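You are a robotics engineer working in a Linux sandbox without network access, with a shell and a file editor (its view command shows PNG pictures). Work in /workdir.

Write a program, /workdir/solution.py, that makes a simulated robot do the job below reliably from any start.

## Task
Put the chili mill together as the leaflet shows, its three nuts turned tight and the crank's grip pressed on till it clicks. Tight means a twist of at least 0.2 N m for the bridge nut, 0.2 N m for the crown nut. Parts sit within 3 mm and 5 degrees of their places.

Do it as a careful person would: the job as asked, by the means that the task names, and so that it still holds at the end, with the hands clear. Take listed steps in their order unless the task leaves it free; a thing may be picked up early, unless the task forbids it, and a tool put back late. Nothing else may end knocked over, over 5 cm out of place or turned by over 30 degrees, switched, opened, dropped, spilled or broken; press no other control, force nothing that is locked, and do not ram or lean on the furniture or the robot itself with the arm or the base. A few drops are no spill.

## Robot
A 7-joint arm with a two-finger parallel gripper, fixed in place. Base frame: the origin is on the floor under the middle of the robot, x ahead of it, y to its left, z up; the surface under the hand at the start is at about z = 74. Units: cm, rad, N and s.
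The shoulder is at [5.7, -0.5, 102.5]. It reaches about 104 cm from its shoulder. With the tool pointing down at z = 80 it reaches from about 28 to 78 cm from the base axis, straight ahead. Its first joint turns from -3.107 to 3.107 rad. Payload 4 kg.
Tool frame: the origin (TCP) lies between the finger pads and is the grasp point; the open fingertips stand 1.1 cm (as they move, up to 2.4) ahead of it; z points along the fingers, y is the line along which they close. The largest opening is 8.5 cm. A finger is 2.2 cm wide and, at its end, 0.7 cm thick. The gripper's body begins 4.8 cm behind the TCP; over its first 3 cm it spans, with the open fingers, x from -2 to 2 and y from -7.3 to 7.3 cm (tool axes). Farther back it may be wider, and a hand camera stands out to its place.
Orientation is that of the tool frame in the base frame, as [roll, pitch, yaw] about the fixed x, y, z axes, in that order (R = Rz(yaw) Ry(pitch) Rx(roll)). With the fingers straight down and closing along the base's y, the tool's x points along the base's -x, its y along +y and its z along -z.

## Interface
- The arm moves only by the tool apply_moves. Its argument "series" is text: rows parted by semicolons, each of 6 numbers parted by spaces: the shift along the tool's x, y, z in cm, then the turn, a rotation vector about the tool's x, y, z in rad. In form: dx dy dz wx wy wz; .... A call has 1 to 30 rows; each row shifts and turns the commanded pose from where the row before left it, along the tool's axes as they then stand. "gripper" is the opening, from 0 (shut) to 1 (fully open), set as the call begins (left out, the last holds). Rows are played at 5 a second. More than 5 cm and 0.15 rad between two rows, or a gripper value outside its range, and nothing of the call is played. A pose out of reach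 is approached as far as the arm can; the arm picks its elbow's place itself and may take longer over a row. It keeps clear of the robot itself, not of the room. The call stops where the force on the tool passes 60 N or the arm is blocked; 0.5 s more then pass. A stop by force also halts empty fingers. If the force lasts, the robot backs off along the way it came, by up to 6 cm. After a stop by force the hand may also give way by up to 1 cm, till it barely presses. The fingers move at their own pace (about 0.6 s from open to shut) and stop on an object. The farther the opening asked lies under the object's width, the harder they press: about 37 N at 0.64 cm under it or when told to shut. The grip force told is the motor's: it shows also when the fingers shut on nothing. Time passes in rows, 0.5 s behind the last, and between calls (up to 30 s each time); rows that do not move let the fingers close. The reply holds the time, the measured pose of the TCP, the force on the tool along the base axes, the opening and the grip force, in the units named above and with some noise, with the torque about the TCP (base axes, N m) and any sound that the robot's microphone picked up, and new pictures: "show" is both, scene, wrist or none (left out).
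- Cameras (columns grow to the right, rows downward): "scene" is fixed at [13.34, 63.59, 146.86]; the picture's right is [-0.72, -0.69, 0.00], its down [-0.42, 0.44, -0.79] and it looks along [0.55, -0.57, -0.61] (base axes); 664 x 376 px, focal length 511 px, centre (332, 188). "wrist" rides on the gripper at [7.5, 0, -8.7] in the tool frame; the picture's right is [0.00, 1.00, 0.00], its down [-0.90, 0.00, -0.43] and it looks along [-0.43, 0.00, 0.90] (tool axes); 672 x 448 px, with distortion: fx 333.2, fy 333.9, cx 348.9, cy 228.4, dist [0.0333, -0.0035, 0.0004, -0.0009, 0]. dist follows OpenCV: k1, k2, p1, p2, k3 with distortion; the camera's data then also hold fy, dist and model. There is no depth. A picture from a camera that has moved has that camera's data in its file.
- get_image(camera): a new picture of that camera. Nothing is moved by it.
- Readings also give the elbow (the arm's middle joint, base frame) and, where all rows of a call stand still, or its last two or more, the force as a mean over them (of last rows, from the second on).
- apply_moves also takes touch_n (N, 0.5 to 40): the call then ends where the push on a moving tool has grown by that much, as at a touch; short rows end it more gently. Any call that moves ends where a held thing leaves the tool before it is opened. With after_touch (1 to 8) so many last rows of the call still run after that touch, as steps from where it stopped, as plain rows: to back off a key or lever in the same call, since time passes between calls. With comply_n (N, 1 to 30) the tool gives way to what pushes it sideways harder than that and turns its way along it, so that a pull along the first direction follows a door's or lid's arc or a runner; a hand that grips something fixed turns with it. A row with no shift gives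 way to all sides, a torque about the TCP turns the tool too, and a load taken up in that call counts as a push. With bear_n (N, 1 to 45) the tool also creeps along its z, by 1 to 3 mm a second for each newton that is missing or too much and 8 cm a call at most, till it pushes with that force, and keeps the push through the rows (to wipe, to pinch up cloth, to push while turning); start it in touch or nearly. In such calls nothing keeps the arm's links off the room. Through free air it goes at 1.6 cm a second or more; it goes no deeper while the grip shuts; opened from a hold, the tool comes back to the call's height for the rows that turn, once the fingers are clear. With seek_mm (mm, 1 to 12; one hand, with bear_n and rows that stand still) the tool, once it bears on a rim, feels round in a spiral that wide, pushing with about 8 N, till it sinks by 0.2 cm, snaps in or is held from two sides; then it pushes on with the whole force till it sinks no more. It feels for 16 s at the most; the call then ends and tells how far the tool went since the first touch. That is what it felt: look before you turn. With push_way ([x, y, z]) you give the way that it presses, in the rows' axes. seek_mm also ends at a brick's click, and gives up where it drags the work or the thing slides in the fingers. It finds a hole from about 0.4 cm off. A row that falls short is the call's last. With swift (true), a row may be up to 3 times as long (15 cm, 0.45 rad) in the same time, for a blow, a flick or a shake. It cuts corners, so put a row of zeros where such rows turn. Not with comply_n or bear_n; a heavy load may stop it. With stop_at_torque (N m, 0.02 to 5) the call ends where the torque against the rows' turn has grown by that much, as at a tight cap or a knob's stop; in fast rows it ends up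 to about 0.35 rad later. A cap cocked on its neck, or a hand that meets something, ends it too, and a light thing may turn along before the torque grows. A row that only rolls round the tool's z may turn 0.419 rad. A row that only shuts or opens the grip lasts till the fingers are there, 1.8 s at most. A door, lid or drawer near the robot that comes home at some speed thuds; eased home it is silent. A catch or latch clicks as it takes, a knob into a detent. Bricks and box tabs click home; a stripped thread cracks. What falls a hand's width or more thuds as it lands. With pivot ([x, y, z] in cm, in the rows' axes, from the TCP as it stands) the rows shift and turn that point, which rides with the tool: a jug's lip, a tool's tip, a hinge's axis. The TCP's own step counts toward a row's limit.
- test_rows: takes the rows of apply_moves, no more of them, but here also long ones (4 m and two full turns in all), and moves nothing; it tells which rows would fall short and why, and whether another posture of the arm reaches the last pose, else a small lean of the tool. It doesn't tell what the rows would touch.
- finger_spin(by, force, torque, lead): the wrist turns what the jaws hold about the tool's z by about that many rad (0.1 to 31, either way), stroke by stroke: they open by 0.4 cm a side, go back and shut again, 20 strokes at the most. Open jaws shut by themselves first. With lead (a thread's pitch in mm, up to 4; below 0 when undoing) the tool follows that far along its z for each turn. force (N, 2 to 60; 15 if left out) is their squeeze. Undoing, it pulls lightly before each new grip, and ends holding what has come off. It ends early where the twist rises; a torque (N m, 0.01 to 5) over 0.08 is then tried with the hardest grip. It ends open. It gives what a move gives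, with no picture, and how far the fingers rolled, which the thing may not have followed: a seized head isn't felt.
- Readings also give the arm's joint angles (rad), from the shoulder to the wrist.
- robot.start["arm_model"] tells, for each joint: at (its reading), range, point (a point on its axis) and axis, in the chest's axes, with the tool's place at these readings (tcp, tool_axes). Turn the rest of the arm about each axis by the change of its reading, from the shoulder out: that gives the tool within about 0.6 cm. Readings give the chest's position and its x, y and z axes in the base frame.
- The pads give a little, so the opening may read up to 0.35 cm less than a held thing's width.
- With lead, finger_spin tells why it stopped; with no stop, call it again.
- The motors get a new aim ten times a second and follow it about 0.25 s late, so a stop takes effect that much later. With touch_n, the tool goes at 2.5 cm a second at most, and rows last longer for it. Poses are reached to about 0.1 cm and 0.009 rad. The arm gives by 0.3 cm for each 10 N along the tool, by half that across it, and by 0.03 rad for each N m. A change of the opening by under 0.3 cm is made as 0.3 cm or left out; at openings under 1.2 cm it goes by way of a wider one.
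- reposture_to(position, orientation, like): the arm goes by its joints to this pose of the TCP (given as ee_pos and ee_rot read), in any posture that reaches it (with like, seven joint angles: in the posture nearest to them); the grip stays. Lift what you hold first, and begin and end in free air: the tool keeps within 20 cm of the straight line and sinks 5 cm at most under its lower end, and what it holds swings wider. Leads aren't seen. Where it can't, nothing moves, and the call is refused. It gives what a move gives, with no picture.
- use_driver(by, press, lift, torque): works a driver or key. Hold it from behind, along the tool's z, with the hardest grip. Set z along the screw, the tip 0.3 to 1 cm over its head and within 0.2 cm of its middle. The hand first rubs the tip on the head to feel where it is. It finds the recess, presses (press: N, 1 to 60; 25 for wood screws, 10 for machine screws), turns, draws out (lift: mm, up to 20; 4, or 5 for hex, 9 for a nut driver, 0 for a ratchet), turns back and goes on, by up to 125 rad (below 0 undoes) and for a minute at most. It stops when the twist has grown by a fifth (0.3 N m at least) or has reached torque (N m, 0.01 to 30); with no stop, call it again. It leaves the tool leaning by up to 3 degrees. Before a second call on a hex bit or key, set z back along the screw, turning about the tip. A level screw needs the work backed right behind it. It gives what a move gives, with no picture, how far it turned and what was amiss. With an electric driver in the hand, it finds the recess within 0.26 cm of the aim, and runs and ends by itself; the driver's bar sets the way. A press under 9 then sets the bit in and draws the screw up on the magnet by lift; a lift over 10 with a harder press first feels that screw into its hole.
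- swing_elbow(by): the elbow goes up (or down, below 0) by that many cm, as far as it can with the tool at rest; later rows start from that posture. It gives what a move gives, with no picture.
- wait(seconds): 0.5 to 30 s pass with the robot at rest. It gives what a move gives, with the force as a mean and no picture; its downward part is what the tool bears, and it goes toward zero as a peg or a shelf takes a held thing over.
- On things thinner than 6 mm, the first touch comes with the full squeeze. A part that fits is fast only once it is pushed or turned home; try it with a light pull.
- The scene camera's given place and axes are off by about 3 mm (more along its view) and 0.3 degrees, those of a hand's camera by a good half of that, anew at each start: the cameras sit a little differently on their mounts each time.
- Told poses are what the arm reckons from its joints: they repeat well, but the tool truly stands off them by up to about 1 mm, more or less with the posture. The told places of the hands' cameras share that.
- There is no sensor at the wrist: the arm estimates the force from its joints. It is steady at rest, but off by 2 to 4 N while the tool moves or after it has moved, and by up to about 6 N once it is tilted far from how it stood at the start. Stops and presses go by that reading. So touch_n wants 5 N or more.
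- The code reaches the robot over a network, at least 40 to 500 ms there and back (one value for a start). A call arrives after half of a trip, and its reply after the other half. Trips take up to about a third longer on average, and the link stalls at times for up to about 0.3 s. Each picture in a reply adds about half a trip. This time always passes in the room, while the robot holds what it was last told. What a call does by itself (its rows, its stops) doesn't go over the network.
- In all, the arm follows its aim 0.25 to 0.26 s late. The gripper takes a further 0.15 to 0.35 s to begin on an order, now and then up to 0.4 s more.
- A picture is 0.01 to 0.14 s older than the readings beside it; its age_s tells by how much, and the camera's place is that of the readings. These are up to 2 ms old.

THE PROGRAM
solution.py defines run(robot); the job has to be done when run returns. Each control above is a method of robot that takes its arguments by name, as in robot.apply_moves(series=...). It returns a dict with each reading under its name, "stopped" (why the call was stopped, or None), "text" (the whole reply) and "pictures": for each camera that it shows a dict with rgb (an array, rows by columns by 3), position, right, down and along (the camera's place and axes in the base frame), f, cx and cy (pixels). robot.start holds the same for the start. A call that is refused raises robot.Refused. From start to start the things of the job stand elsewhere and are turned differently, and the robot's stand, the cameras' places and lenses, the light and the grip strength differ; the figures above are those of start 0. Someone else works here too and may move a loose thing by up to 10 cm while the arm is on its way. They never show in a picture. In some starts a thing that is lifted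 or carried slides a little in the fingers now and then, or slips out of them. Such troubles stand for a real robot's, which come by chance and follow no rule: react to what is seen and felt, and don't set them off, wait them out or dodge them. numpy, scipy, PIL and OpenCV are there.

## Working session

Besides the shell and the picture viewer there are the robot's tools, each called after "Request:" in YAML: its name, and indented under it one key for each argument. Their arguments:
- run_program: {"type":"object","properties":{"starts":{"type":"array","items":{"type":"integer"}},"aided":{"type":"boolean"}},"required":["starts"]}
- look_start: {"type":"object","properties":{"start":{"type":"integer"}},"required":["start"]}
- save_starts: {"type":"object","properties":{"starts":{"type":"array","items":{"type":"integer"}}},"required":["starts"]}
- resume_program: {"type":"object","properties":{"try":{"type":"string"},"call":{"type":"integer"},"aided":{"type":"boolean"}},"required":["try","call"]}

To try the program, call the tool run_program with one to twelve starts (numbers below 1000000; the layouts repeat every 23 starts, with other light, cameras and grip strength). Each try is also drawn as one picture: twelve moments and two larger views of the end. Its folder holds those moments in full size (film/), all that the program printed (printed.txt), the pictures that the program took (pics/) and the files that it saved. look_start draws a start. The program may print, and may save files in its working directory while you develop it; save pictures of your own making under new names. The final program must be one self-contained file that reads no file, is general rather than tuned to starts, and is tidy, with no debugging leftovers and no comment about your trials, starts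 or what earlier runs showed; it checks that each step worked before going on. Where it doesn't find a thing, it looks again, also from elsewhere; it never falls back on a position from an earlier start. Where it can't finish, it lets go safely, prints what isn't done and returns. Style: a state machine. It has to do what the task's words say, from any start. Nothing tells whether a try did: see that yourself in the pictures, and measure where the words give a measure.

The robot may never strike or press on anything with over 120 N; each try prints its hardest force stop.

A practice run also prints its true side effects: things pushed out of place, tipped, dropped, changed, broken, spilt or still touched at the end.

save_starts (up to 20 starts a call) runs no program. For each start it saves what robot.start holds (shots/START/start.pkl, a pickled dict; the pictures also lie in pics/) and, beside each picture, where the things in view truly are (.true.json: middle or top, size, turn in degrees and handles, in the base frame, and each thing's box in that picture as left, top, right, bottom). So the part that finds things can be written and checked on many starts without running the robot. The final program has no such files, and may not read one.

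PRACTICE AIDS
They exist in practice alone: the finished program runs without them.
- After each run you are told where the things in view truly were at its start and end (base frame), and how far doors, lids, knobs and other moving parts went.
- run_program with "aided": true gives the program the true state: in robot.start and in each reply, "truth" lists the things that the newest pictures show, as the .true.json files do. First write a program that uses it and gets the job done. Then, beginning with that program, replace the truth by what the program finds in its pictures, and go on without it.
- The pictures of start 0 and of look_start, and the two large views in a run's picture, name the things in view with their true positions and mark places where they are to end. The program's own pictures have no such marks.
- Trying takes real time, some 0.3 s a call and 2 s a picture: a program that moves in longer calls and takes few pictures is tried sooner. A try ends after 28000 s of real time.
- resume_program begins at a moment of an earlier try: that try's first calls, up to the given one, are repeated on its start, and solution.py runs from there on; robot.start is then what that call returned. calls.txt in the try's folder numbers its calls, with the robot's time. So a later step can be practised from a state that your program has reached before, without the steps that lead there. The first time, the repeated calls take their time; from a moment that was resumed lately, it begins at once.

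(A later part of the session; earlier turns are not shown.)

```bash
cd /workdir; cat src/h_sight.py src/j_eyes.py
```

```text
# ---------------------------------------------------------------- finding things

def find_board(views, table):
    """The board's pose, from the rectangle that best covers the board's pixels; None if there is none."""
    cell = 1.5
    ticks = np.arange(-120, 120.1, cell)
    grid = np.stack([*np.meshgrid(ticks, ticks), np.full((len(ticks),) * 2, table + BOARD_THICKNESS)], -1)
    evidence, seen = 0.0, 0.0
    for view in views:
        u, v = np.moveaxis(np.clip(view.project(grid), 0, view.size - 2).astype(int) // 2, -1, 0)
        shown = view.frames(grid) & (view.screened[v, u] == 0)
        evidence += shown * (view.chance(grid, ('board',)) - 0.6 * view.chance(grid, ('other',)))
        seen += shown
    evidence = evidence / np.maximum(seen, 1)
    around = grid[:47, :47] - grid[23, 23]
    best = (0.2, None)
    for yaw in np.radians(np.arange(0, 180, 3)):
        kernel = np.clip((BOARD.half - np.abs(around @ about_z(yaw)))[..., :2].min(-1) / cell + 0.5, 0, 1)
        scores = cv2.filter2D(evidence, -1, kernel / kernel.sum(), borderType=cv2.BORDER_CONSTANT)
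        if scores.max() > best[0]:
            middle = grid.reshape(-1, 3)[scores.argmax()] - UP * BOARD_THICKNESS
            best = (scores.max(), Pose(middle, about_z(yaw + np.pi * (about_z(yaw)[:, 1] @ middle < 0))))
    return best[1]


class Finder:
    """Tells from pictures where things lie in the room."""

    def __init__(self, room):
        self.room = room

    def twins(self, name):
        return [body for other, body in self.room.bodies.items() if kind_of(other) == kind_of(name) and other != name]

    def spots(self, name, views):
        """The likeliest places of a thing's middle, best first, leaving out what its twin explains."""
        kind, taken = kind_of(name), self.twins(name)
        shape, board = SHAPES[kind], self.room.bodies['board'].pose
        height = self.room.table + 0.6 + {'case': 4.0, 'leaflet': 13.0}.get(kind, shape.half[2])
        full = 2.0 * np.prod(np.sort(shape.half)[1:]) if kind != 'crank' else 8.0
        marks = [(view, patch) for view in views for patch in view.patches(labels_of(kind))
                 if not any(miss(view, patch, body.middle) < body.shape.reach * 0.8 for body in taken)]
        found = []
        for (view, patch), rise in itertools.product(marks, (0,) if kind in ('case', 'leaflet') else range(0, 18, 2)):
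            spot = view.on_level(patch.ray, height + rise)
            near = (np.abs(board.local(spot)[:2]) < BOARD.half[:2] + (40 if kind == 'leaflet' else 28)).all()
            if self.room.over_case(spot) if rise else near:
                support = {}
                for other, seen in marks:
                    if miss(other, seen, spot) < 0.5 * shape.reach + 0.9:
                        area = seen.area * (other.camera.local(spot)[2] / other.focal[0]) ** 2
                        support[other] = max(support.get(other, 0), min(area / full, 1))
                absent = sum(v.frames(spot, 30) and v not in support for v in views)
                found.append((sum(support.values()) - 0.15 * absent - 0.3 * (rise > 0), spot))
        spots = []
        for score, spot in sorted(found, key=lambda f: -f[0]):
            if score > 0.1 and all(norm(spot - other) > shape.reach + 0.6 for other in spots):
                spots.append(spot)
        return spots[:4]

    def outline_poses(self, kind, views, spot):
        """The few distinct poses that fit the thing's outlines best, with their costs."""
        shape, rotations = CASE_BLOCK if kind == 'case' else SHAPES[kind], attitudes(kind)
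        tilts = np.arccos(np.clip(rotations[:, 2, 2], -1, 1))
        standing = {'case': self.room.table + BOARD_THICKNESS, 'leaflet': self.room.table}.get(kind)
        raised = spot[2] - shape.half[2] > self.room.table + 2.5 and self.room.over_case(spot)
        floor, play = (spot[2] - shape.half[2], 1.5) if raised else (self.room.table + 0.9, 0.6)
        if standing:
            spot = spot * LEVEL + UP * (standing + shape.middle[2])
        for slack in (0.9, 0.0):
            planes = [touching_planes(v, patches, spot) for v in views if (patches := patches_at(v, kind, spot, slack))]
            if not planes:
                return []
            planes = np.vstack(sorted(planes, key=lambda p: p[0, 4] * (1 + 4 * p[:, 5].mean()))[:5])
            planes[:, 4] += 0.03 * max(0, shape.reach - 7)
            if standing:
                origins, costs = fit_outline(shape, rotations, planes, spot, (30, 30, 0.001))
            else:
                origins, costs = fit_outline(shape, rotations, np.r_[planes, [[0, 0, -1, -floor, play, 0]]], spot, (30, 30, 30))
            costs = (costs + 0.7 * (tilts > 0.01) + 0.5 * (tilts > 0.7)) / (4 + (planes[:, 5] == 0).sum())
            spot = origins[costs.argmin()] + rotations[costs.argmin()] @ shape.middle
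        poses, left = [], costs < costs.min() + 0.3
        while left.any() and len(poses) < 4:
            k = np.flatnonzero(left)[costs[left].argmin()]
            poses.append((Pose(origins[k], rotations[k]), costs[k]))
            alike = rotations[:, :, 2] @ rotations[k][:, 2] if kind in ROUND else (np.einsum('hij,ij->h', rotations, rotations[k]) - 1) / 2
            left &= alike < np.cos(0.3)
        if kind in ROUND and all(pose.axis[2] < 0.9999 for pose, _ in poses):
            poses.append((Pose(origins[0], rotations[0]), costs[0]))
        return poses

    def level(self, kind, pose):
        """The pose made exactly level, or exactly lying, if it is nearly so on the table or the board; else None."""
        shape = SHAPES[kind]
        tilt = angle_between(pose.axis, UP)
        quarter = round(tilt / (np.pi / 2))
        if abs(tilt - quarter * np.pi / 2) * 2 * shape.reach > 1.0 or (quarter == 1 and kind not in ROUND):
            return None
        rotation = swing(pose.axis, (UP, unit(pose.axis * LEVEL), -UP)[quarter]) @ pose.R
        return Pose(pose(shape.middle) - rotation @ shape.middle, rotation)

    def refine(self, kind, pose, views, blockers):
        """The pose drawn onto the edges in the views, and the share of the edges that bear it out."""
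        shape = SHAPES[kind]
        if kind == 'leaflet':
            return pose, 0.5
        if kind == 'case':
            return fit_edges([Body(shape, pose)], views, [0.4, 0.4, 0.01, 0, 0, 0.1], blockers, (12, 8, 5, 3, 2))
        pose, share = fit_edges([Body(shape, pose)], views, [0.3, 0.3, 0.2, 0.1, 0.1, 0.1], blockers)
        level = self.level(kind, pose)
        if level is not None:
            body = Body(shape, level)
            drop = body.lowest - self.room.floor_at(body.middle)
            rests = abs(drop) < 0.35
            flat = rests and kind != 'crank' and np.ptp(self.room.floor_at(level(shape.corners))) == 0
            level, agreed = fit_edges([Body(shape, level.shifted(-UP * drop * rests))], views,
                                      [0.1, 0.1, 0.01 if rests else 0.1, 0, 0, 0.05], blockers, (4, 2.5, 2))
            if agreed > share - (0.25 if flat else 0.06):
                return level, max(agreed, share) + 0.04
        return pose, share

    def unrest(self, name, pose):
        """How far the thing would reach into the table or the board, or float over all that could bear it."""
        points = SHAPES[kind_of(name)].surface()
        sunk = -self.room.gap(points, pose, [other for other in self.room.bodies if other != 'board'], 0.0)
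        return max(sunk, self.room.gap(points, pose, (name,), 0.5))

    def estimate(self, name, views, spot):
        """The pose of the thing near that spot and how sure that is, from 0 to about 1; (None, 0) if it is not there."""
        kind, shape = kind_of(name), SHAPES[kind_of(name)]

        def judge(pose, cost):
            middle = pose(shape.middle)
            bodies = {**self.room.bodies, **(self.room.with_case_at(pose) if name == 'case' else {})}
            blockers = [body for other, body in bodies.items()
                        if other == 'board' or other not in (name, 'leaflet') and norm(body.middle - middle) < 25]
            near = [v for v in views if v.tool and v.frames(pose(shape.corners)).any()]
            near = sorted(near, key=lambda v: norm(v.eye - middle) + 30 * (not v.shows(middle[None])[0]))[:3]
            pose, share = self.refine(kind, pose, near, blockers) if near else (pose, 0.3)
            shown, agreed = likeness(kind, pose, views, blockers)
            merit = share + 0.8 * agreed + 0.25 * telltale(kind, pose, views) - 0.5 * cost
            if near and name in PARTS:
                merit -= np.clip(self.unrest(name, pose) - 0.12, 0, 0.25)
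            return merit * (agreed > 0.45 and shown > 0.3), pose, cost

        merit, pose, cost = max([(0.0, None, 0.0)] + [judge(*guess) for guess in self.outline_poses(kind, views, spot)],
                                key=lambda found: found[0])
        if pose and kind in WAIST:
            waist = Pose(UP * WAIST[kind])
            merit, pose, _ = max((merit, pose, cost), judge(pose @ waist @ Pose(R=HAND_DOWN) @ waist.inverse(), cost),
                                 key=lambda found: found[0])
        return pose, merit

    def search(self, name, views, least=0.45, within=np.inf):
        """Looks for the thing anywhere, or within some distance of its last place, and enters it in the room.

        Returns whether it was found.
        """
        best, last = (None, least), self.room.bodies.get(name)
        for spot in self.spots(name, views):
            if last is None or norm(spot - last.middle) < within:
                pose, merit = self.estimate(name, views, spot)
                if merit > best[1] and all(norm(pose(twin.shape.middle) - twin.middle) > 1.2 for twin in self.twins(name)):
                    best = (pose, merit)
            if best[1] > 1.0:
                break
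        if best[0] is not None:
            self.room.place(name, best[0])
        return best[0] is not None


# ---------------------------------------------------------------- looking

NUDGED = 12.0


class Eyes:
    """Takes the hand camera to where it sees what is asked, and keeps the room up to date."""

    def __init__(self, room):
        self.room, self.arm, self.finder = room, room.arm, Finder(room)
        self.calibrated = False
        self.dice = np.random.default_rng(0)

    def seek_board(self):
        """Finds the board roughly, turning the arm from side to side if it is not in view."""
        views = [self.arm.look_from_above(), self.arm.look()]
        for bearing in (0.0, -0.9, 0.9, None):
            board = find_board(views, self.room.table)
            if board is not None:
                self.room.place('board', board)
                return
            if bearing is not None:
                self.arm.straighten(self.room.perch(bearing))
                views.append(self.arm.look())
        raise Trouble('the board is not in sight')

    def overlook(self, spots):
        """Pictures from high above some spots, given along the board's axes."""
        views = []
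        for x, y in spots:
            target = self.room.bodies['board'].pose((x, y, 0))
            pose = viewpoint(target, 38, self.arm.bearing(target), np.radians(88 if y > 0 else 80))
            try:
                self.room.travel(self.room.within_reach(pose), FULL_OPENING)
            except Trouble:
                continue
            views.append(self.arm.look())
        if not views:
            raise Trouble('the arm cannot get over the board')
        return views

    def calibrate(self, views):
        self.arm.correction = camera_correction(views)
        for view in views:
            view.camera = view.told @ self.arm.correction
        board = Body(BOARD, find_board(views, self.room.table) or self.room.bodies['board'].pose)
        pose = fit_edges([board], views, [1, 1, 0.02, 0, 0, 0.05], reaches=(12, 8, 4, 2))[0]
        self.room.place('board', pose)
        self.calibrated = True

    def survey(self, names):
        """Looks over the whole work place for the named things."""
        if not self.calibrated:
            self.seek_board()
            self.arm.straighten(self.room.perch(self.arm.bearing(self.room.bodies['board'].middle)))
        views = self.overlook([(-22, -14), (0, -14), (22, -14), (22, 6), (0, 6), (-22, 6)])
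        if not self.calibrated:
            self.calibrate(views)
        views.append(self.arm.look_from_above())
        for name in self.room.loose:
            if name in self.room.bodies and any(self.has_left(name, view) for view in views[:-1]):
                del self.room.bodies[name]
        missing = [name for name in names if not self.finder.search(name, views) and name not in self.room.bodies]
        if missing:
            views += self.overlook([(-36, 12), (-38, -10), (-12, -27), (12, -27), (38, -10), (36, 12), (10, 14), (-10, 14)])
            for name in missing:
                if not self.finder.search(name, views):
                    self.follow_hints(name, views)

    def follow_hints(self, name, views):
        """Looks from close by at the spots where the views show something like the thing."""
        shape = SHAPES[kind_of(name)]
        for spot in self.finder.spots(name, views)[:3]:
            close = []
            with contextlib.suppress(Trouble):
                while len(close) < 2:
                    close.append(self.vantage(name, Body(shape, Pose(spot - shape.middle)), 17 + shape.reach, close))
            if close and self.finder.search(name, close):
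                return

    def vantage(self, name, body, distance, taken, wish=None):
        """Moves to where the camera sees the body well, from another side than in the views taken."""
        self.room.free_hand(FULL_OPENING)
        corners = body.pose(body.shape.corners[::len(body.shape.corners) // 12 + 1] * 0.8 + 0.2 * body.shape.middle)
        blockers = [b for b in self.room.others(name, 'board') if norm(b.middle - body.middle) < b.shape.reach + distance]
        options = []
        for azimuth, elevation, further in itertools.product(np.radians(np.arange(0, 360, 20)), (0.8, 1.0, 1.2), (0, 6)):
            pose = viewpoint(body.middle, distance + further, azimuth, elevation, row=0.08)
            eye = pose(CAMERA_MOUNT.t)
            sight = unit(eye - body.middle)
            cost = (self.arm.strain(pose) + 0.15 * further + 0.5 * angle_between(pose.axis, -UP) + 0.4 * elevation
                    + 0.3 * abs(self.arm.lean_and_yaw(pose)[1] - self.arm.lean_and_yaw(self.arm.pose)[1])
                    + sum(4 * max(0, 0.9 - angle_between(sight, view.eye - body.middle)) for view in taken)
                    + (wish(sight) if wish else 0) + self.dice.uniform(0, 0.2))
            if np.isfinite(cost):
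                hidden = np.any([b.hides(corners, eye) for b in blockers] + [np.zeros(len(corners))], axis=0)
                options.append((cost + 5 * hidden.mean(), pose))
        for _, pose in sorted(options, key=lambda option: option[0])[:40]:
            if self.room.hand_gap(pose, FULL_OPENING) > 1.8:
                path = self.room.route(self.arm.pose, pose, FULL_OPENING)
                if path:
                    self.room.drive(path, FULL_OPENING)
                    return self.arm.look()
        raise Trouble(f'there is no place to see the {name} from')

    def inspect(self, name):
        """Measures a loose thing from close by."""
        views = []
        for _ in range(5):
            body = self.room.bodies[name]
            lying = kind_of(name) in ROUND and abs(body.pose.axis[2]) < 0.7 and len(views) != 1
            views.append(self.vantage(name, body, 14.5 + 0.9 * body.shape.reach, views,
                                      (lambda sight: 3 - 4 * abs(sight @ body.pose.axis)) if lying else None))
            if self.has_left(name, views[-1]):
                views = views[-1:]
                if not (self.finder.search(name, views, 0.8) or self.finder.search(name, [self.arm.look_from_above()])):
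                    raise Trouble(f'the {name} is not where it was')
                continue
            pose, merit = self.finder.estimate(name, views, body.middle)
            if pose is not None:
                self.room.place(name, pose)
                if len(views) > 1 and merit > 1.2 - 0.15 * (len(views) - 1):
                    self.notice_changes(views[-1], name)
                    return
        raise Trouble(f'the {name} could not be made out')

    def has_left(self, name, view):
        """Whether the view shows the place of a thing, but not the thing."""
        kind = kind_of(name)
        shown, bare = likeness(kind, self.room.bodies[name].pose, [view], self.room.others(name),
                               set(BACKDROP) - set(labels_of(kind)))
        return shown > 0.35 and bare > 0.55

    def notice_changes(self, view, *skip):
        """Enters loose things that the view shows at new places. Returns whether there were any."""
        changed = False
        for name in self.room.loose:
            if name in skip or name not in self.room.bodies:
                continue
            kind, body = kind_of(name), self.room.bodies[name]
            known = [b for other, b in self.room.bodies.items() if kind_of(other) == kind]
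            strays = [p for p in view.patches(labels_of(kind))
                      if p.area > 150 and miss(view, p, body.middle) < NUDGED + body.shape.reach
                      and all(miss(view, p, b.middle) > 0.6 * b.shape.reach + 0.8 for b in known)]
            shown, agreed = likeness(kind, body.pose, [view], self.room.others(name))
            if strays and (agreed < 0.3 or shown < 0.1) and (kind != 'nut' or shown > 0.35):
                changed |= self.finder.search(name, [view], 1.1 if view.tool else 0.75, NUDGED)
        return changed

    def confirm(self, name):
        """With a last picture just before the grasp: the part's pose, or None if things have been moved."""
        view, body = self.arm.look(), self.room.bodies[name]
        blockers = self.room.others(name, 'leaflet')
        if self.notice_changes(view, name):
            return None
        shown, agreed = likeness(kind_of(name), body.pose, [view], blockers)
        if shown < 0.2:
            return body.pose
        pose, share = fit_edges([body], [view], [0.3, 0.3, 0.01, 0, 0, 0.02], blockers, (10, 6, 3, 2))
        return pose if share > 0.2 and likeness(kind_of(name), pose, [view], blockers)[1] > 0.4 else None

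    def in_hand(self, load, view, before=None):
        """How a part sits in the fingers, as a body in the tool frame, and the share of edges that bear that out.

        before is that share at the last look, if there was one since the grasp.
        """
        side, pads = view.tool.R[:, 1], view.tool(UP * (tip_reach(view.opening) - 0.7))
        along = unit(cross(side, UP))
        axes, sway = np.c_[along, side, cross(along, side)], 0.004 * load.shape.reach

        def fit(ahead, up, pitch, play, reaches):
            start = Pose(pads + axes @ (ahead, 0, up), turn(pitch * side)) @ Pose(-pads) @ view.tool @ load.pose
            pose, share = fit_edges([Body(load.shape, start)], [view], play, (), reaches, axes, pads)
            body = Body(load.shape, view.tool.inverse() @ pose)
            change = body.pose.step_from(load.pose)
            return share - 0.05 * norm(body.middle - load.middle) - 0.2 * norm(change[3:]), share, body

        def best(fits):
            return max(fits, key=lambda f: f[0])

        firm = best(fit(ahead, 0, 0, [0.12, 0.03, 0.02, sway, sway, sway], (6, 4, 2.5, 2)) for ahead in (0, 0.3, -0.3))
        if firm[1] < (0.33 if before is None else before - 0.1) or norm(firm[2].middle - load.middle) > 0.15:
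            slid = best(fit(ahead, up, pitch, [0.25, 0.03, 0.25, sway, 0.1, 2 * sway], (8, 5, 3, 2, 2))
                        for ahead, up, pitch in itertools.product((0, 0.4, -0.4), (0, -0.4, -0.9), (0, 0.2, -0.2)))
            firm = slid if slid[0] > firm[0] + 0.03 else firm
        return firm[2], firm[1]

    def mill_again(self, view, load=None):
        """Corrects the place of the case, and of the parts on it, by one more picture. Returns whether it is there."""
        names = ['case'] + [name for name in self.room.mounted if name in ('hopper', 'bridge')]
        blockers = self.room.others('leaflet', 'board', *names) + ([Body(load.shape, view.tool @ load.pose)] if load else [])
        pose, share = fit_edges([self.room.bodies[name] for name in names], [view], [0.15, 0.15, 0.005, 0, 0, 0.01],
                                blockers, (8, 5, 3, 2))
        if share > 0.17:
            self.room.place('case', pose)
        return share > 0.17

    def locate_mill(self):
        """Checks the place of the mill from two sides, and measures it anew if it is bare or has moved."""
        before, views = self.room.bodies['case'], []
        while self.room.mounted and len(views) < 2:
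            views.append(self.vantage('case', before, 14.5 + 0.9 * before.shape.reach, views))
            if not self.mill_again(views[-1]) or norm(self.room.bodies['case'].pose.t - before.pose.t) > 0.3:
                return self.inspect('case')
        if not views:
            self.inspect('case')

    def crank_angle(self, view):
        """Measures how the crank stands on the spindle: its angle past the leaflet's, counter-clockwise."""
        home, blockers = self.room.seat_of('crank').poses[0], self.room.others('crank', 'leaflet', 'board')

        def edges_at(pose):
            return [(view, *seen_edges(view, Body(SHAPES['crank'], pose), blockers))]

        fits = [pull_to_edges(edges_at, home @ Pose(R=about_z(angle)), [0.03, 0.03, 0.05, 0.01, 0.02, 0.1], (6, 3, 2), home.R)
                for angle in np.radians([0, -3, 3, -6, 6, -10, 10, -15, 15, -22, 22])]
        pose = max(fits, key=lambda f: f[1] + likeness('crank', f[0], [view], blockers)[1])[0]
        self.room.place('crank', pose)
        return wrap(pose.yaw - home.yaw)

    def off_seat(self, name, views):
        """Measures a part that has been put in its seat: how far it stands out, in cm; None if it is not seen there."""
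        seat, blockers = self.room.seat_of(name), self.room.others(name, 'leaflet', 'board')
        body = self.room.bodies[name]
        home = min(seat.poses, key=lambda pose: norm(pose.step_from(body.pose)[3:]))
        play = [0.06 + 0.3 * abs(w) for w in seat.way] + [0.02, 0.02, 0.02]
        fits = []
        for before in (0, 0.4, 0.9, 1.5, 2.3):
            pose, share = fit_edges([Body(body.shape, home.shifted(-seat.way * before))], views, play, blockers, (5, 3, 2))
            fits.append((share + 0.5 * likeness(kind_of(name), pose, views, blockers)[1] + 0.05 * (before == 0), pose))
        merit, pose = max(fits, key=lambda f: f[0])
        if merit < 0.3:
            return None
        self.room.place(name, pose)
        return float((home.t - pose.t) @ seat.way)
```

```bash
cd /workdir; cat src/i_plan.py; cat src/b_models.py
```

```text
# ---------------------------------------------------------------- ways to hold the parts, and where they belong

class Hold:
    """A place for the pads on a part: the stretch they may touch (x and z ranges about the anchor), and its width."""

    def __init__(self, anchor, width, x, z, yaw=0.0, cost=0.0, firm=True, roll=0.0):
        self.frame = Pose(anchor, about_z(yaw) @ turn([roll, 0, 0]) @ HAND_DOWN)
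        self.width, self.cost, self.firm = width, cost, firm
        self.stretch = self.frame([(a, 0, -b) for a in np.linspace(*x, 7) for b in np.linspace(*z, 25)])


def round_hold(radius, low, high, *anchors):
    return [Hold((0, 0, z), 2 * radius, (0, 0), (low - z, high - z), cost=0.2 * k) for k, z in enumerate(anchors)]


HOLDS = {
    'till': [Hold((0, y, 2.2), 5.44, (-1.2, 1.2), (-2.0, 0.8), np.pi / 2, cost) for y, cost in ((-2.2, 0), (-0.4, 0.5))]
    + [Hold((0, 2.2, 2.2), 5.44, (-1.2, 1.2), (-2.0, 0.8), np.pi / 2, 1.0, firm=False)],
    'cone': round_hold(0.95, 2.0, 3.2, 2.7),
    'ring': round_hold(2.6, 0, 2.0, 1.5, 1.0),
    'sleeve': round_hold(0.79, 0, 3.5, 2.5),
    'hopper': [Hold((0, 4.44, 5.3), 0.48, (0, 0), (-0.7, 0.5), roll=0.035)],
    'bridge': [Hold((x, 0, 0.4), 2.2, (-1.1, 1.1), (-0.4, 0.4), cost=0.3 * abs(x)) for x in (0, -2.2, 2.2)],
    'nut': round_hold(1.33, 0.4, 1.5, 1.1),
    'washer': round_hold(1.09, 0, 0.5, 0.25),
    'collar': round_hold(1.87, 0, 1.0, 0.5),
    'crank': [Hold((0, 0, 1.0), 2.12, (0, 0), (-1.0, 0.6), yaw, abs(yaw)) for yaw in (0, -0.25, 0.25)]
    + [Hold((x, 0, 1.3), 1.36, (-1.1, 1.1), (-0.27, 0.3), cost=0.2 * x, firm=False) for x in (2.7, 4.0, 5.6)]
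    + [Hold((CRANK_THROW, 0, 2.9), 0.66, (0, 0), (-1.2, 0.7), yaw, 1.6, firm=False) for yaw in np.arange(6) * np.pi / 6],
    'crown': round_hold(1.29, 0.27, 1.5, 1.1),
    'grip': round_hold(1.39, 0.25, 3.4, 2.4, 1.9),
    'case': [Hold((0, 0, SEAT_TOP + 2.0), 0.8, (0, 0), (-2, 2), yaw) for yaw in np.arange(12) * np.pi / 12],
}


class Grasp:
    """The tool's pose in a part's frame."""

    def __init__(self, hold, pose, pitch, cost):
        self.hold, self.pose, self.pitch, self.cost = hold, pose, pitch, cost


@functools.lru_cache(None)
def grasps(kind):
    """All grasps of a part in which only the pads touch it, the best first."""
    found = []
    pitches = np.radians([0] + [s * a for a in (8, 16, 24, 32, 40, 48, 56, 70, 90, 110, 125, 135, 145) for s in (1, -1)])
    for hold, pitch, flip in itertools.product(HOLDS[kind], pitches, (0, np.pi)):
        if flip and kind in ROUND and kind != 'hopper':
            continue
        tip, (pads, rest) = tip_reach(hold.width), hand_points(hold.width + 0.15)
        for depth in (1.2, 0.9, 0.7, 0.5, 0.35, 0.15, 0.0, -0.15):
            pose = hold.frame @ Pose(R=about_z(flip) @ turn([0, pitch, 0])) @ Pose(UP * (depth - tip))
            stretch = pose.local(hold.stretch)
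            covered = hold.stretch[(np.abs(stretch[:, 0]) < 1.1) & (stretch[:, 2] < tip), 2]
            span = np.ptp(covered) if len(covered) else 0
            if span < 0.38 or depth < 0.3 and abs(pitch) > 1.1:
                continue
            if SHAPES[kind].distance(pose(pads)).min() > -0.05 and SHAPES[kind].distance(pose(rest)).min() > 0.25:
                cost = hold.cost + 0.9 * abs(pitch) + 1.2 * max(0, 1.1 - span) + 0.4 * abs(depth - 0.7)
                found.append(Grasp(hold, pose, pitch, cost))
    return sorted(found, key=lambda grasp: grasp.cost)


class Seat:
    """Where a part goes: the poses it may have there, the way in and its length, and how early the hand may let go."""

    def __init__(self, poses, entry=0.0, way=-UP, early=0.0, threaded=False):
        self.poses, self.entry, self.way, self.early, self.threaded = poses, entry, np.array(way, float), early, threaded

    def at(self, frame):
        return Seat([frame @ pose for pose in self.poses], self.entry, frame.R @ self.way, self.early, self.threaded)


def turned(point, count=24, yaw=0.0):
    return [Pose(point, about_z(yaw + 2 * np.pi * k / count)) for k in range(count)]


def on_spindle(height, count=24, yaw=0.0, **options):
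    return Seat(turned(UP * height, count, yaw), SPINDLE_TOP - height, **options)


SEATS = {
    'till': Seat([Pose((0, CASE_FRONT + 4.6, APRON_TOP + 0.15))], 9.3, way=(0, 1, 0), early=6.0),
    'cone': on_spindle(CASE_TOP, early=2.0),
    'ring': on_spindle(CASE_TOP, early=2.5),
    'sleeve': on_spindle(9.8, early=1.0),
    'hopper': on_spindle(SEAT_TOP, early=1.1),
    'bridge': on_spindle(POST_TOP, 2),
    'first nut': Seat(turned((-POST_X, 0, 14.2)), STUD_TOP - 14.2, threaded=True),
    'second nut': Seat(turned((POST_X, 0, 14.2)), STUD_TOP - 14.2, threaded=True),
    'washer': on_spindle(14.2, early=0.3),
    'collar': on_spindle(14.7),
    'crank': on_spindle(15.7, 1, CRANK_ANGLE),
    'crown': on_spindle(17.3, threaded=True),
    'grip': Seat(turned((CRANK_THROW, 0, PIN_FOOT)), PIN_TOP - PIN_FOOT, early=0.5),
}
HOVER = 2.6
BACK_OFF = 3.5
LET_GO = 0.8


class Pick:
    """A grasp with the tool pose and the opening to take it with."""

    def __init__(self, grasp, tool, opening, cost):
        self.grasp, self.tool, self.opening, self.cost = grasp, tool, opening, cost


class Put:
    """The pose of a part in its seat, how far before it the hand lets go, and how far before it the way begins."""

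    def __init__(self, pose, early, start, cost):
        self.pose, self.early, self.start, self.cost = pose, early, start, cost


class Planner:
    """Chooses grasps and tool poses that the arm can reach and that keep the hand off everything else."""

    def __init__(self, room):
        self.room, self.arm = room, room.arm

    def effort(self, *poses):
        if poses[0].axis[2] > -0.35:
            return np.inf
        return max(self.arm.strain(pose) for pose in poses) + 0.6 * angle_between(poses[0].axis, -UP) ** 2

    def alike(self, name):
        """The poses that a loose part may be taken to have, each with the skew the fingers would turn it by."""
        kind, pose = kind_of(name), self.room.bodies[name].pose
        middle = Pose(SHAPES[kind].middle)
        if kind in ROUND:
            level = cross(UP, pose.axis if abs(pose.axis[2]) < 0.995 else pose.t - self.arm.shoulder)
            y = unit(level - pose.axis * (level @ pose.axis))
            pose = Pose(pose.t, np.c_[cross(y, pose.axis), y, pose.axis])
        poses = [pose]
        if kind in EITHER_WAY_UP:
            poses = [p for p in (pose, pose @ middle @ Pose(R=HAND_DOWN) @ middle.inverse()) if p.axis[2] > -0.5]
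        if kind in ROUND:
            return [(p @ Pose(R=about_z(angle)), np.eye(3)) for p in poses for angle in np.radians(np.arange(0, 360, 15))]
        skews = [np.zeros(3)] + [s * np.array(v) for s in (1, -1) for v in ((0, 0, 0.15), (0, 0, 0.3), (0.1, 0, 0))]
        return [(p, turn(skew)) for p in poses for skew in (skews if kind != 'case' else skews[:1])]

    def pick(self, name, grasp, limit=np.inf, ignore=()):
        """The best way to take the part with that grasp, if there is one that costs less than the limit."""
        options, hold, best = [], grasp.hold, None
        for pose, skew in self.alike(name):
            tool = pose @ Pose(hold.frame.t, skew) @ Pose(-hold.frame.t) @ grasp.pose
            options.append((self.effort(tool, tool.shifted(-BACK_OFF * tool.axis), tool.shifted(3 * UP))
                            + 8 * norm(turn_vector(skew)) + 1.5 * abs(tool.R[2, 1]), tool))
        skip = (name, *ignore)
        for cost, tool in sorted(options, key=lambda option: option[0]):
            if cost >= limit:
                break
            if self.room.hand_gap(tool, hold.width, skip, cap=0.1) < 0.09:
                continue
            for spare, extra in ((2.0, 0), (1.0, 0.5)):
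                if cost + extra >= limit:
                    break
                opening = min(FULL_OPENING, hold.width + spare)
                gaps = [self.room.hand_gap(tool.shifted(shift), opening, skip, cap=0.8)
                        for shift in (0 * UP, 0.6 * UP, -1.8 * tool.axis, -BACK_OFF * tool.axis)]
                total = cost + extra + 2 * (0.7 - min(0.7, *gaps[1:]))
                if min(gaps) > 0.09 and total < limit:
                    best, limit = Pick(grasp, tool, opening, total), total - 0.05
        return best

    def put(self, name, held, width, seat, limit=np.inf, ignore=(), margin=0.12):
        """The best way to bring a part to its seat; held is the tool's pose in the part's frame."""
        options, best = [], None
        skip, opening, surface = (name, *ignore), width + LET_GO, SHAPES[kind_of(name)].surface()
        for pose in seat.poses:
            tool = pose @ held
            for hover, extra in ((HOVER, 0), (1.2, 0.4)) if seat.way[2] < -0.5 else ((0.5, 0),):
                start = tool.shifted(-seat.way * (seat.entry + hover))
                cost = self.effort(tool.shifted(-seat.way * seat.early), start, start.shifted(0.3 * UP)) + extra
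                if np.isfinite(cost):
                    options.append((cost, pose, seat.entry + hover))
                    break
        for cost, pose, start in sorted(options, key=lambda option: option[0]):
            if cost >= limit:
                break
            if self.room.gap(surface, pose.shifted(-seat.way * start), (*skip, 'case', 'board'), 0.4) < 0.3:
                continue
            tool = pose @ held

            def gap(before, rise=0.0):
                there = tool.shifted(-seat.way * before + UP * rise)
                least = self.room.hand_gap(there, opening, skip, cap=0.6)
                return least if least < margin else self.room.hand_gap(there, width, skip, cap=least)

            price = 0.7 if seat.way[2] < -0.5 else 0.05
            stops = [e for e in np.linspace(0, seat.early, 1 + int(3.5 * min(seat.early, 3))) if cost + price * e < limit]
            if gap(stops[-1]) < margin:
                continue
            early = next(e for e in stops if gap(e) >= margin)
            least = min([gap(early, 0.5)] + [gap(e, 0.3) for e in np.linspace(start, early, int(start / 1.5) + 1, False)])
            cost += price * early + 2 * (0.5 - min(0.5, least))
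            if least > margin and cost < limit:
                best, limit = Put(pose, early, start, cost), cost - 0.05
        return best

    def transfer(self, name, seats, allowed, ignore=()):
        """The best pick after which the part can be put in one of the seats, and that seat; or None."""
        best, limit = None, 9.0
        for grasp in filter(allowed, grasps(kind_of(name))):
            if grasp.cost + 0.15 >= limit:
                break
            pick = self.pick(name, grasp, limit - grasp.cost, ignore)
            for seat in seats if pick else ():
                put = self.put(name, grasp.pose, grasp.hold.width, seat, limit - grasp.cost - pick.cost, ignore)
                if put:
                    best, limit = (pick, seat), grasp.cost + pick.cost + put.cost
        return best

    def mounting(self, name, ignore=()):
        seat = self.room.seat_of(name)
        return self.transfer(name, [seat], lambda g: g.hold.firm and abs(g.pitch) < (0.01 if seat.threaded else 1.6), ignore)

    def free_spots(self, name):
        """A few places on the board or before it, in easy reach, with room round them for a thing and the hand."""
        board, shape = self.room.bodies['board'].pose, SHAPES[kind_of(name)]
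        radius = float(np.hypot(*(shape.corners - shape.middle)[:, :2].T).max())
        room = BOARD.half[:2] - radius - 1.5
        rows = [(y, BOARD_THICKNESS) for y in np.linspace(-room[1], room[1], 13)] + [(room[1] - 2 * BOARD.half[1] - 1, 0)]
        points = board([(x, y, z) for x in np.linspace(-room[0], room[0], 25) for y, z in rows])
        clear = np.min([solid.distance(board.local(points + UP)) + 2 for solid in BOARD.solids[1:]]
                       + [body.shape.distance(body.pose.local(points + UP * height))
                          for body in self.room.others(name, 'board') for height in (0.5, 3, 7)], axis=0) - radius
        stretch = np.abs(np.linalg.norm((points - self.arm.shoulder) * LEVEL, axis=1) - 52)
        merit = np.minimum(clear, 8) - 0.35 * np.maximum(stretch - 5, 0) + 2 * (points[:, 2] - self.room.table)
        if 'till' in self.room.loose and 'case' in self.room.bodies:
            merit -= np.maximum(0, 7 + radius - np.linalg.norm(points - self.room.bodies['case'].pose((0, -15, 0)), axis=1))
        spots = []
        for k in np.argsort(-merit):
            if clear[k] > 2.3 and len(spots) < 3 and all(norm(points[k] - spot) > 7 for spot in spots):
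                spots.append(points[k])
        return spots

    def resting_places(self, name, rotation):
        """Seats on free spots for a part that stands with that rotation, in any heading."""
        shape = SHAPES[kind_of(name)]
        foot = rotation @ shape.middle * LEVEL + UP * (shape.corners @ rotation[2]).min()
        return [Seat([pose @ Pose(-foot, rotation) for pose in turned(spot, 16)], early=0.3) for spot in self.free_spots(name)]

    def shifting(self, name, ignore=()):
        """How to set a part down upright on a free spot or, where that is too far a turn, on its side."""
        plan = self.transfer(name, self.resting_places(name, np.eye(3)), lambda g: abs(g.pitch) < 1.6, ignore)
        if plan is None and kind_of(name) in ROUND:
            seats = [seat for side in (1, -1) for seat in self.resting_places(name, turn([0, side * np.pi / 2, 0]))]
            plan = self.transfer(name, seats, lambda g: abs(g.pitch) > 1.5, ignore)
        return plan

    def in_the_way(self, name, plan):
        """The loose things without which plan(name) would find a way, the nearest first."""
        bodies, seat = self.room.bodies, self.room.seat_of(name)
        places = bodies[name].middle, seat.poses[0].t - seat.way * (seat.entry + 4)
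        near = sorted((other for other in self.room.loose if other != name and other in bodies),
                      key=lambda other: min(norm(bodies[other].middle - p) for p in places) - bodies[other].shape.reach)
        if not plan(name, near):
            return []
        return next((ignore for ignore in [[other] for other in near[:4]] if plan(name, ignore)), near)

    def reaches_nuts(self, case, spare=0.0):
        """Whether the plumb tool gets over all three nuts of a case that stands there."""
        points = case([(-POST_X, 0, 20.3), (POST_X, 0, 20.3), (0, 0, 23.0)])
        tools = [Pose(point, about_z(self.arm.bearing(point)) @ HAND_DOWN) for point in points]
        return all(np.isfinite(self.arm.strain(tool.shifted(side * spare * tool.R[:, 0]))) for tool in tools for side in (1, -1))

    def nearer_place(self):
        """The closest place on the board where the whole case is in reach, and the loose things that stand there."""
        case, board = self.room.bodies['case'].pose, self.room.bodies['board'].pose
        outline = CASE.solids[0].corners * LEVEL
        ground = Box((-8.2, 8.2), (-11.9, 6.9), (0.5, 6)).surface(1.0)
        lane = Box((-3, 3), (-17, -12), (1.6, 12)).surface(1.0)
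        best = (np.inf, None, None)
        for x, y, angle in itertools.product(np.arange(-18, 19, 1.5), np.arange(-18, 19, 1.5), (0, 0.22, -0.22, 0.45, -0.45)):
            pose = Pose((case.t[0] + x, case.t[1] + y, board.t[2] + BOARD_THICKNESS - 0.08), about_z(case.yaw + angle))
            cost = np.hypot(x, y) + 4 * abs(angle)
            if cost >= best[0] or (np.abs(board.local(pose(outline)))[:, :2] > BOARD.half[:2]).any():
                continue
            if self.reaches_nuts(pose, 2.0) and self.room.gap(np.r_[ground, lane], pose, ('case', *PARTS)) > 0.25:
                swept = np.concatenate([pose(ground) + share * (case.t - pose.t) for share in (0, 0.5)])
                there = [name for name, body in self.room.bodies.items()
                         if name in PARTS and body.shape.least_distance(body.pose.local(swept), 1) < 0.9]
                best = min(best, (cost + 3 * len(there), pose, there), key=lambda b: b[0])
        if best[1] is None:
            raise Trouble('there is no place for the case in reach')
        return best[1:]

    def poke(self, name, point, way, run_up):
        """The pose in which the shut fingers touch the point of a thing, after a free run-up along the way."""
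        upright, heading = way[2] < -0.5, np.arctan2(way[1], way[0])
        outward = unit((point - self.arm.shoulder) * LEVEL)
        pads, best = hand_points(0.0)[0], (np.inf, None)
        for lean, pose in itertools.product((0, 0.15, 0.3, 0.5, 0.7), turned(point, 12 if upright else 4, heading)):
            tool = Pose(point, turn(lean * cross(outward, UP)) @ pose.R @ HAND_DOWN)
            tip = pads[pads[:, 2] > tip_reach(0) - 1.0] @ tool.R.T
            front = tip[tip @ way > (tip @ way).max() - 0.1].mean(0)
            tool = tool.shifted(-front)
            cost = self.effort(tool, tool.shifted(-run_up * way + 3 * UP)) + 2 * lean + 0.5 * abs(tool.R[:, 1] @ way)
            if cost < best[0]:
                gap = min(self.room.hand_gap(tool.shifted(-way * d), 0.0, (name,), cap=0.6) for d in np.linspace(0, run_up, 5))
                best = min(best, (cost + 2 * (0.6 - gap) if gap > 0.1 else np.inf, tool), key=lambda b: b[0])
        if best[1] is None:
            raise Trouble(f'the fingers cannot get at the {name}')
        return best[1]


# ---------------------------------------------------------------- what things look like (cm)

LABELS = ('other', 'board', 'leaflet', 'plate', 'wood', 'seat', 'rods', 'till', 'knob', 'cone', 'ring', 'sleeve',
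          'hopper', 'bridge', 'nut', 'washer', 'collar', 'crank', 'crown', 'grip', 'bore')
BACKDROP = ('other', 'board', 'plate', 'wood', 'hopper', 'bridge')

POST_X, POST_TOP, STUD_TOP, SPINDLE_TOP = 5.7, 13.4, 15.7, 18.3
CASE_FEET, APRON_TOP, CASE_TOP, CASE_FRONT, SEAT_TOP = 0.35, 1.6, 6.6, -5.15, 7.3
CRANK_THROW, CRANK_ANGLE, PIN_FOOT, PIN_TOP = 8.0, np.radians(40), 1.6, 3.6
BOARD_THICKNESS = 1.2

BOARD = Shape(
    [Box((-30, 30), (-16, 16), (0, BOARD_THICKNESS), 'board'), rod(0.65, BOARD_THICKNESS, 2.0, 26, -4.5, 'board'),
     Box((21.6, 22.4), (2.7, 5.3), (BOARD_THICKNESS, 2.3), 'board')]
    + [Box((x - 0.3, x + 0.3), (9.9, 13.1), (BOARD_THICKNESS, 2.2), 'board') for x in (17, 24)]
    + [rod(0.27, BOARD_THICKNESS, 2.2, x, y, 'board') for x, y in ((15, 4), (-21.5, -8.5))])

LEAFLET = Shape([Box((-21, 21), (-0.15, 0.15), (0, length), 'leaflet', Pose((0, foot, 0), turn([lean, 0, 0])))
                 for foot, length, lean in ((-9.55, 29.7, -0.468), (9.55, 27.1, 0.213))])

CASE = Shape(
    [Box((-7.74, 7.74), (-11.44, 6.44), (CASE_FEET, APRON_TOP), 'plate'),
     Box((-6.9, 6.9), (-5.28, 5.28), (5.05, CASE_TOP), 'wood'),
     Box((-6.8, -2.9), (CASE_FRONT, 5.15), (APRON_TOP, 5.05), 'wood'),
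     Box((2.9, 6.8), (CASE_FRONT, 5.15), (APRON_TOP, 5.05), 'wood'),
     Box((-2.9, 2.9), (4.2, 5.15), (APRON_TOP, 5.05), 'wood'),
     tube(2.8, 3.29, CASE_TOP, SEAT_TOP, 'seat'),
     rod(0.4, CASE_TOP, SPINDLE_TOP, label='rods')]
    + [rod(0.65, CASE_TOP, POST_TOP, x, label='rods') for x in (-POST_X, POST_X)]
    + [rod(0.28, POST_TOP, STUD_TOP, x, label='rods') for x in (-POST_X, POST_X)])

SHAPES = {
    'board': BOARD, 'leaflet': LEAFLET, 'case': CASE,
    'till': Shape([Box((-2.72, -2.39), (-4.5, 4.5), (0, 3.1)), Box((2.39, 2.72), (-4.5, 4.5), (0, 3.1)),
                   Box((-2.72, 2.72), (-4.5, -4.17), (0, 3.1)), Box((-2.72, 2.72), (4.17, 4.5), (0, 3.1)),
                   Box((-2.39, 2.39), (-4.17, 4.17), (0, 0.38)),
                   Turned([(0, 0), (0.37, 0), (0.37, 0.8), (0.66, 0.8), (0.89, 1.05), (0.89, 1.9), (0.66, 2.13),
                           (0, 2.13)], Pose((0, -4.5, 1.72), turn([np.pi / 2, 0, 0])), 'knob')]),
    'cone': Shape([Turned([(0.47, 0), (1.6, 0), (1.6, 0.3), (0.95, 2.0), (0.95, 3.2), (0.47, 3.2)])]),
    'ring': Shape([tube(1.72, 2.6, 0, 2.0)]),
    'sleeve': Shape([tube(0.45, 0.79, 0, 3.5)]),
    'hopper': Shape([Turned([(2.78, 0), (3.02, 0), (3.02, 1.6), (4.7, 4.52), (4.7, 5.8), (4.47, 5.8), (4.47, 4.6),
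                             (2.78, 1.7)])]),
    'bridge': Shape([Box((-7, 7), (-1.1, 1.1), (0, 0.8))],
                    [(x, 0, z, r, up) for x, r in ((0, 0.45), (-POST_X, 0.36), (POST_X, 0.36))
                     for z, up in ((0.8, 1), (0, -1))]),
    'nut': Shape([Turned([(0.33, 0), (0.75, 0), (0.75, 0.4), (1.33, 0.4), (1.33, 1.5), (0.33, 1.5)])]),
    'washer': Shape([tube(0.47, 1.09, 0, 0.5)]),
    'collar': Shape([tube(0.48, 1.87, 0, 1.0)]),
    'crank': Shape([tube(0.45, 1.06, 0, PIN_FOOT), Box((0.8, 9.0), (-0.68, 0.68), (1.03, PIN_FOOT)),
                    rod(0.33, PIN_FOOT, PIN_TOP, CRANK_THROW)]),
    'crown': Shape([Turned([(0.42, 0), (1.05, 0), (1.29, 0.27), (1.29, 1.5), (1.08, 1.88), (0.7, 2.2), (0, 2.2),
                            (0, 1.5), (0.42, 1.5)])]),
    'grip': Shape([Turned([(0.42, 0), (1.22, 0), (1.39, 0.25), (1.39, 3.4), (1.17, 3.83), (0.92, 3.97), (0, 3.97),
                           (0, 2.0), (0.42, 2.0)])]),
}
CASE_BLOCK = Shape(CASE.solids[:6])
ROUND = ('cone', 'ring', 'sleeve', 'hopper', 'nut', 'washer', 'collar', 'crown', 'grip')
EITHER_WAY_UP = ('ring', 'sleeve', 'washer', 'collar', 'bridge')
WAIST = {'nut': 0.95, 'crown': 1.0, 'grip': 1.9}
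PARTS = ('till', 'cone', 'ring', 'sleeve', 'hopper', 'bridge', 'first nut', 'second nut', 'washer', 'collar', 'crank',
         'crown', 'grip')


def kind_of(name):
    return name.split()[-1]


def labels_of(kind):
    return {'till': ('till', 'knob'), 'case': ('plate', 'wood', 'seat')}.get(kind, (kind,))
```

```bash
cd /workdir; grep -h "finger_spin" runs/018_start115/log.txt | head -8 | cut -c1-400; cat tplan.py; cat tsurvey.py; cat shots.py; ls runs | tail -30
```

```text
   #201 t529 finger_spin by=20 force=15 torque=0.3 lead=1.25 -> [69.67  5.04 92.37] F[-0.1 -0.3  1.4] w3.88 fingers rolled: 15.359 | strokes: 6
   #202 t601 finger_spin by=20 force=15 torque=0.3 lead=1.25 -> [69.67  5.05 92.04] F[-1.4  0.4  1.3] w3.88 fingers rolled: 15.882 | strokes: 6
   #203 t650 finger_spin by=20 force=15 torque=0.3 lead=1.25 -> [69.66  5.03 91.91] F[-1.   0.   1.8] w3.88 fingers rolled: 6.51 | strokes: 5 | stopped: the twist at the wrist rose to the torque asked for
   #226 t766 finger_spin by=20 force=15 torque=0.3 lead=1.25 -> [69.65 -6.38 92.5 ] F[-0.9 -1.3  0.6] w4.00 fingers rolled: 15.882 | strokes: 6
   #227 t826 finger_spin by=20 force=15 torque=0.3 lead=1.25 -> [69.69 -6.38 92.31] F[-0.8  0.7  1.7] w3.88 fingers rolled: 12.566 | strokes: 5
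   #228 t888 finger_spin by=20 force=15 torque=0.3 lead=1.25 -> [69.69 -6.4  92.08] F[-1.1 -0.7  0.6] w3.88 fingers rolled: 9.425 | strokes: 6 | stopped: the twist at the wrist rose to the torque asked for
   #322 t1154 finger_spin by=20 force=15 torque=0.07 lead=1.25 -> [69.71 -0.63 95.59] F[-0.3  0.3  1.3] w3.84 fingers rolled: 13.439 | strokes: 5
   #323 t1223 finger_spin by=20 force=15 torque=0.07 lead=1.25 -> [69.71 -0.67 95.42] F[-0.5  1.   1.3] w3.84 fingers rolled: 12.566 | strokes: 5
from tsurvey import *
class FakeRobot:
    def __init__(s,n): s.start=pickle.load(open(f'shots/{n}/start.pkl','rb')); s.start.setdefault('text','')
def world(n):
    r=RUNS[n]; P=unpack(pickle.load(open(f'runs/{r}/poses.pkl','rb'))[0]); arm=Arm(FakeRobot(n)); room=Room(arm)
    for k,p in P.items(): room.bodies[{'nutA':'first nut','nutB':'second nut'}.get(k,k)]=Body(SHAPES[kind(k)],p)
    return room
if __name__=='__main__':
  for n in eval(sys.argv[1]):
    room=world(n); pl=Planner(room); out=[]; t0=time.time()
    while not pl.reaches_nuts(room.bodies['case'].pose):
        pose,there=pl.nearer_place(); print('case to',pose.t,np.degrees(pose.yaw),there,time.time()-t0)
        if there:
            room.place('moved case',pose); r=pl.shifting(there[0]); del room.bodies['moved case']; room.place(there[0],r[1].poses[0]); print(r[1].poses[0].t)
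        else:
            r=pl.transfer('case',[Seat([pose])],lambda g:0.8<abs(g.pitch)<1.3); print(r[0].grasp.pitch,r[0].tool.axis,r[0].tool.t,r[0].cost,time.time()-t0); room.place('case',pose)
    for name in PARTS:
        t=time.time(); res=pl.mounting(name)
        if res is None:
            sh=pl.shifting(name); out.append(f'**{name} NONE shift {sh and (round(np.degrees(sh[0].grasp.pitch)),sh[1].poses[0].t.round(),sh[1].poses[0].axis.round())}'+f' way {pl.in_the_way(name,pl.mounting)}')
        else:
            pick,seat=res; put=pl.put(name,pick.grasp.pose,pick.grasp.hold.width,seat); c=pick.cost+put.cost+pick.grasp.cost
            if len(sys.argv)>2 or c>2.5: out.append(f'{name} p{np.degrees(pick.grasp.pitch):.0f} c{pick.grasp.cost:.1f}+{pick.cost:.1f}+{put.cost:.1f} e{put.early:.1f}'+(f' t{time.time()-t:.0f}' if time.time()-t>3 else ''))
        room.place(name,room.seat_of(name).poses[0]); room.mounted.append(name)
    print(n,f'{time.time()-t0:.0f}s','; '.join(out),flush=True)
from labels import *
def perr(kind,p,q):
    sh=SHAPES[kind]; d=norm(p(sh.middle)-q(sh.middle))
    a=angle_between(p.axis,q.axis)
    if kind in EITHER_WAY_UP: a=min(a,np.pi-a)
    if kind not in ROUND:
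        b=angle_between(p.R[:,0],q.R[:,0]); a=max(a,min(b,np.pi-b) if kind=='bridge' else b)
    return d,np.degrees(a)
if __name__=='__main__':
  for r in [RUNS[i] for i in eval(sys.argv[1])]:
    t0=time.time(); T,vs=load_data(r); P=unpack(pickle.load(open(f'runs/{r}/poses.pkl','rb'))[3]); n=int(r.split('start')[1])
    s=pickle.load(open(f'shots/{n}/start.pkl','rb')); first=[View(s['pictures']['scene']),View(s['pictures']['wrist'],8.5)]
    b0=find_board(first,74); c=camera_correction(vs[:6])
    for v in vs[:6]: v.camera=v.told@c
    views=vs[:6]+first[:1]; room=Room(None); b=find_board(vs[:6],74); b,sh=fit_edges([Body(BOARD,b)],vs[:6],[1,1,.3,0,0,.05],reaches=(12,8,4,2)); room.bodies['board']=Body(BOARD,b); F=Finder(room)
    out=[f"board0 {perr('board',b0,P['board'])[0]:.0f}" if b0 else 'NOBOARD','board %.2f %.1f'%perr('board',b,P['board'])]; worst=[0,0]
    for name in ('leaflet','case')+PARTS:
        k=kind_of(name)
        if not F.search(name,views): out.append(name+' MISSING'); continue
        d,a=min(perr(k,room.bodies[name].pose,P[q]) for q in (['nutA','nutB'] if k=='nut' else [k]))
        if d>(0.25 if k!='leaflet' else 1.5) or a>6: out.append(f'{name} {d:.2f} {a:.0f}')
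    print(r,f'{time.time()-t0:.1f}s','; '.join(out),flush=True)
"rebuilds the program's state at a saved picture"
from tplan import *
TN={'till':'spice till','cone':'cone burr','ring':'ring burr','sleeve':'spacer sleeve','hopper':'mill hopper','bridge':'mill bridge','nut':'bridge nut','washer':'thrust washer','collar':'setting collar','crank':'mill crank','crown':'crown nut','grip':'crank grip','case':'mill case','board':'mill board','leaflet':'leaflet'}
def shots(run): return pickle.load(open(f'runs/{run}/shots.pkl','rb'))
def view_of(s):
    p=dict(s['pic']); p['rgb']=cv2.imdecode(p['rgb'],-1)
    return View(p,s['opening'],Pose(*s['corr']) if s['opening'] is not None else None)
_arm=Arm(FakeRobot(0))
def state(s):
    room=Room(_arm); room.mounted=list(s['mounted']); _arm.opening=s['opening']
    for k,p in s['bodies'].items(): room.place(k,Pose(*p))
    load=Body(SHAPES[kind_of(s['name'])],Pose(*s['load'])) if s['load'] else None
    v=view_of(s)
    if v.tool: _arm.pose=v.tool
    return room,Eyes(room),v,load
def tru(s,name,near):
    ts=[t for t in s['truth'] if t['name']==TN[kind_of(name)]]
    return min(ts,key=lambda t:norm(np.array(t['centre'])-near)) if ts else None
def labels_im(v): return show(v.rgb,np.kron(v.chances.argmax(-1),np.ones((2,2),int)))
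016_start58
016_start59
016_start60
016_start61
016_start62
016_start67
017_start100
017_start101
017_start102
017_start103
017_start104
017_start105
017_start106
017_start107
017_start108
017_start109
017_start110
017_start111
018_start115
018_start116
018_start117
018_start121
018_start124
018_start125
018_start132
018_start133
018_start134
018_start135
018_start136
018_start137
```

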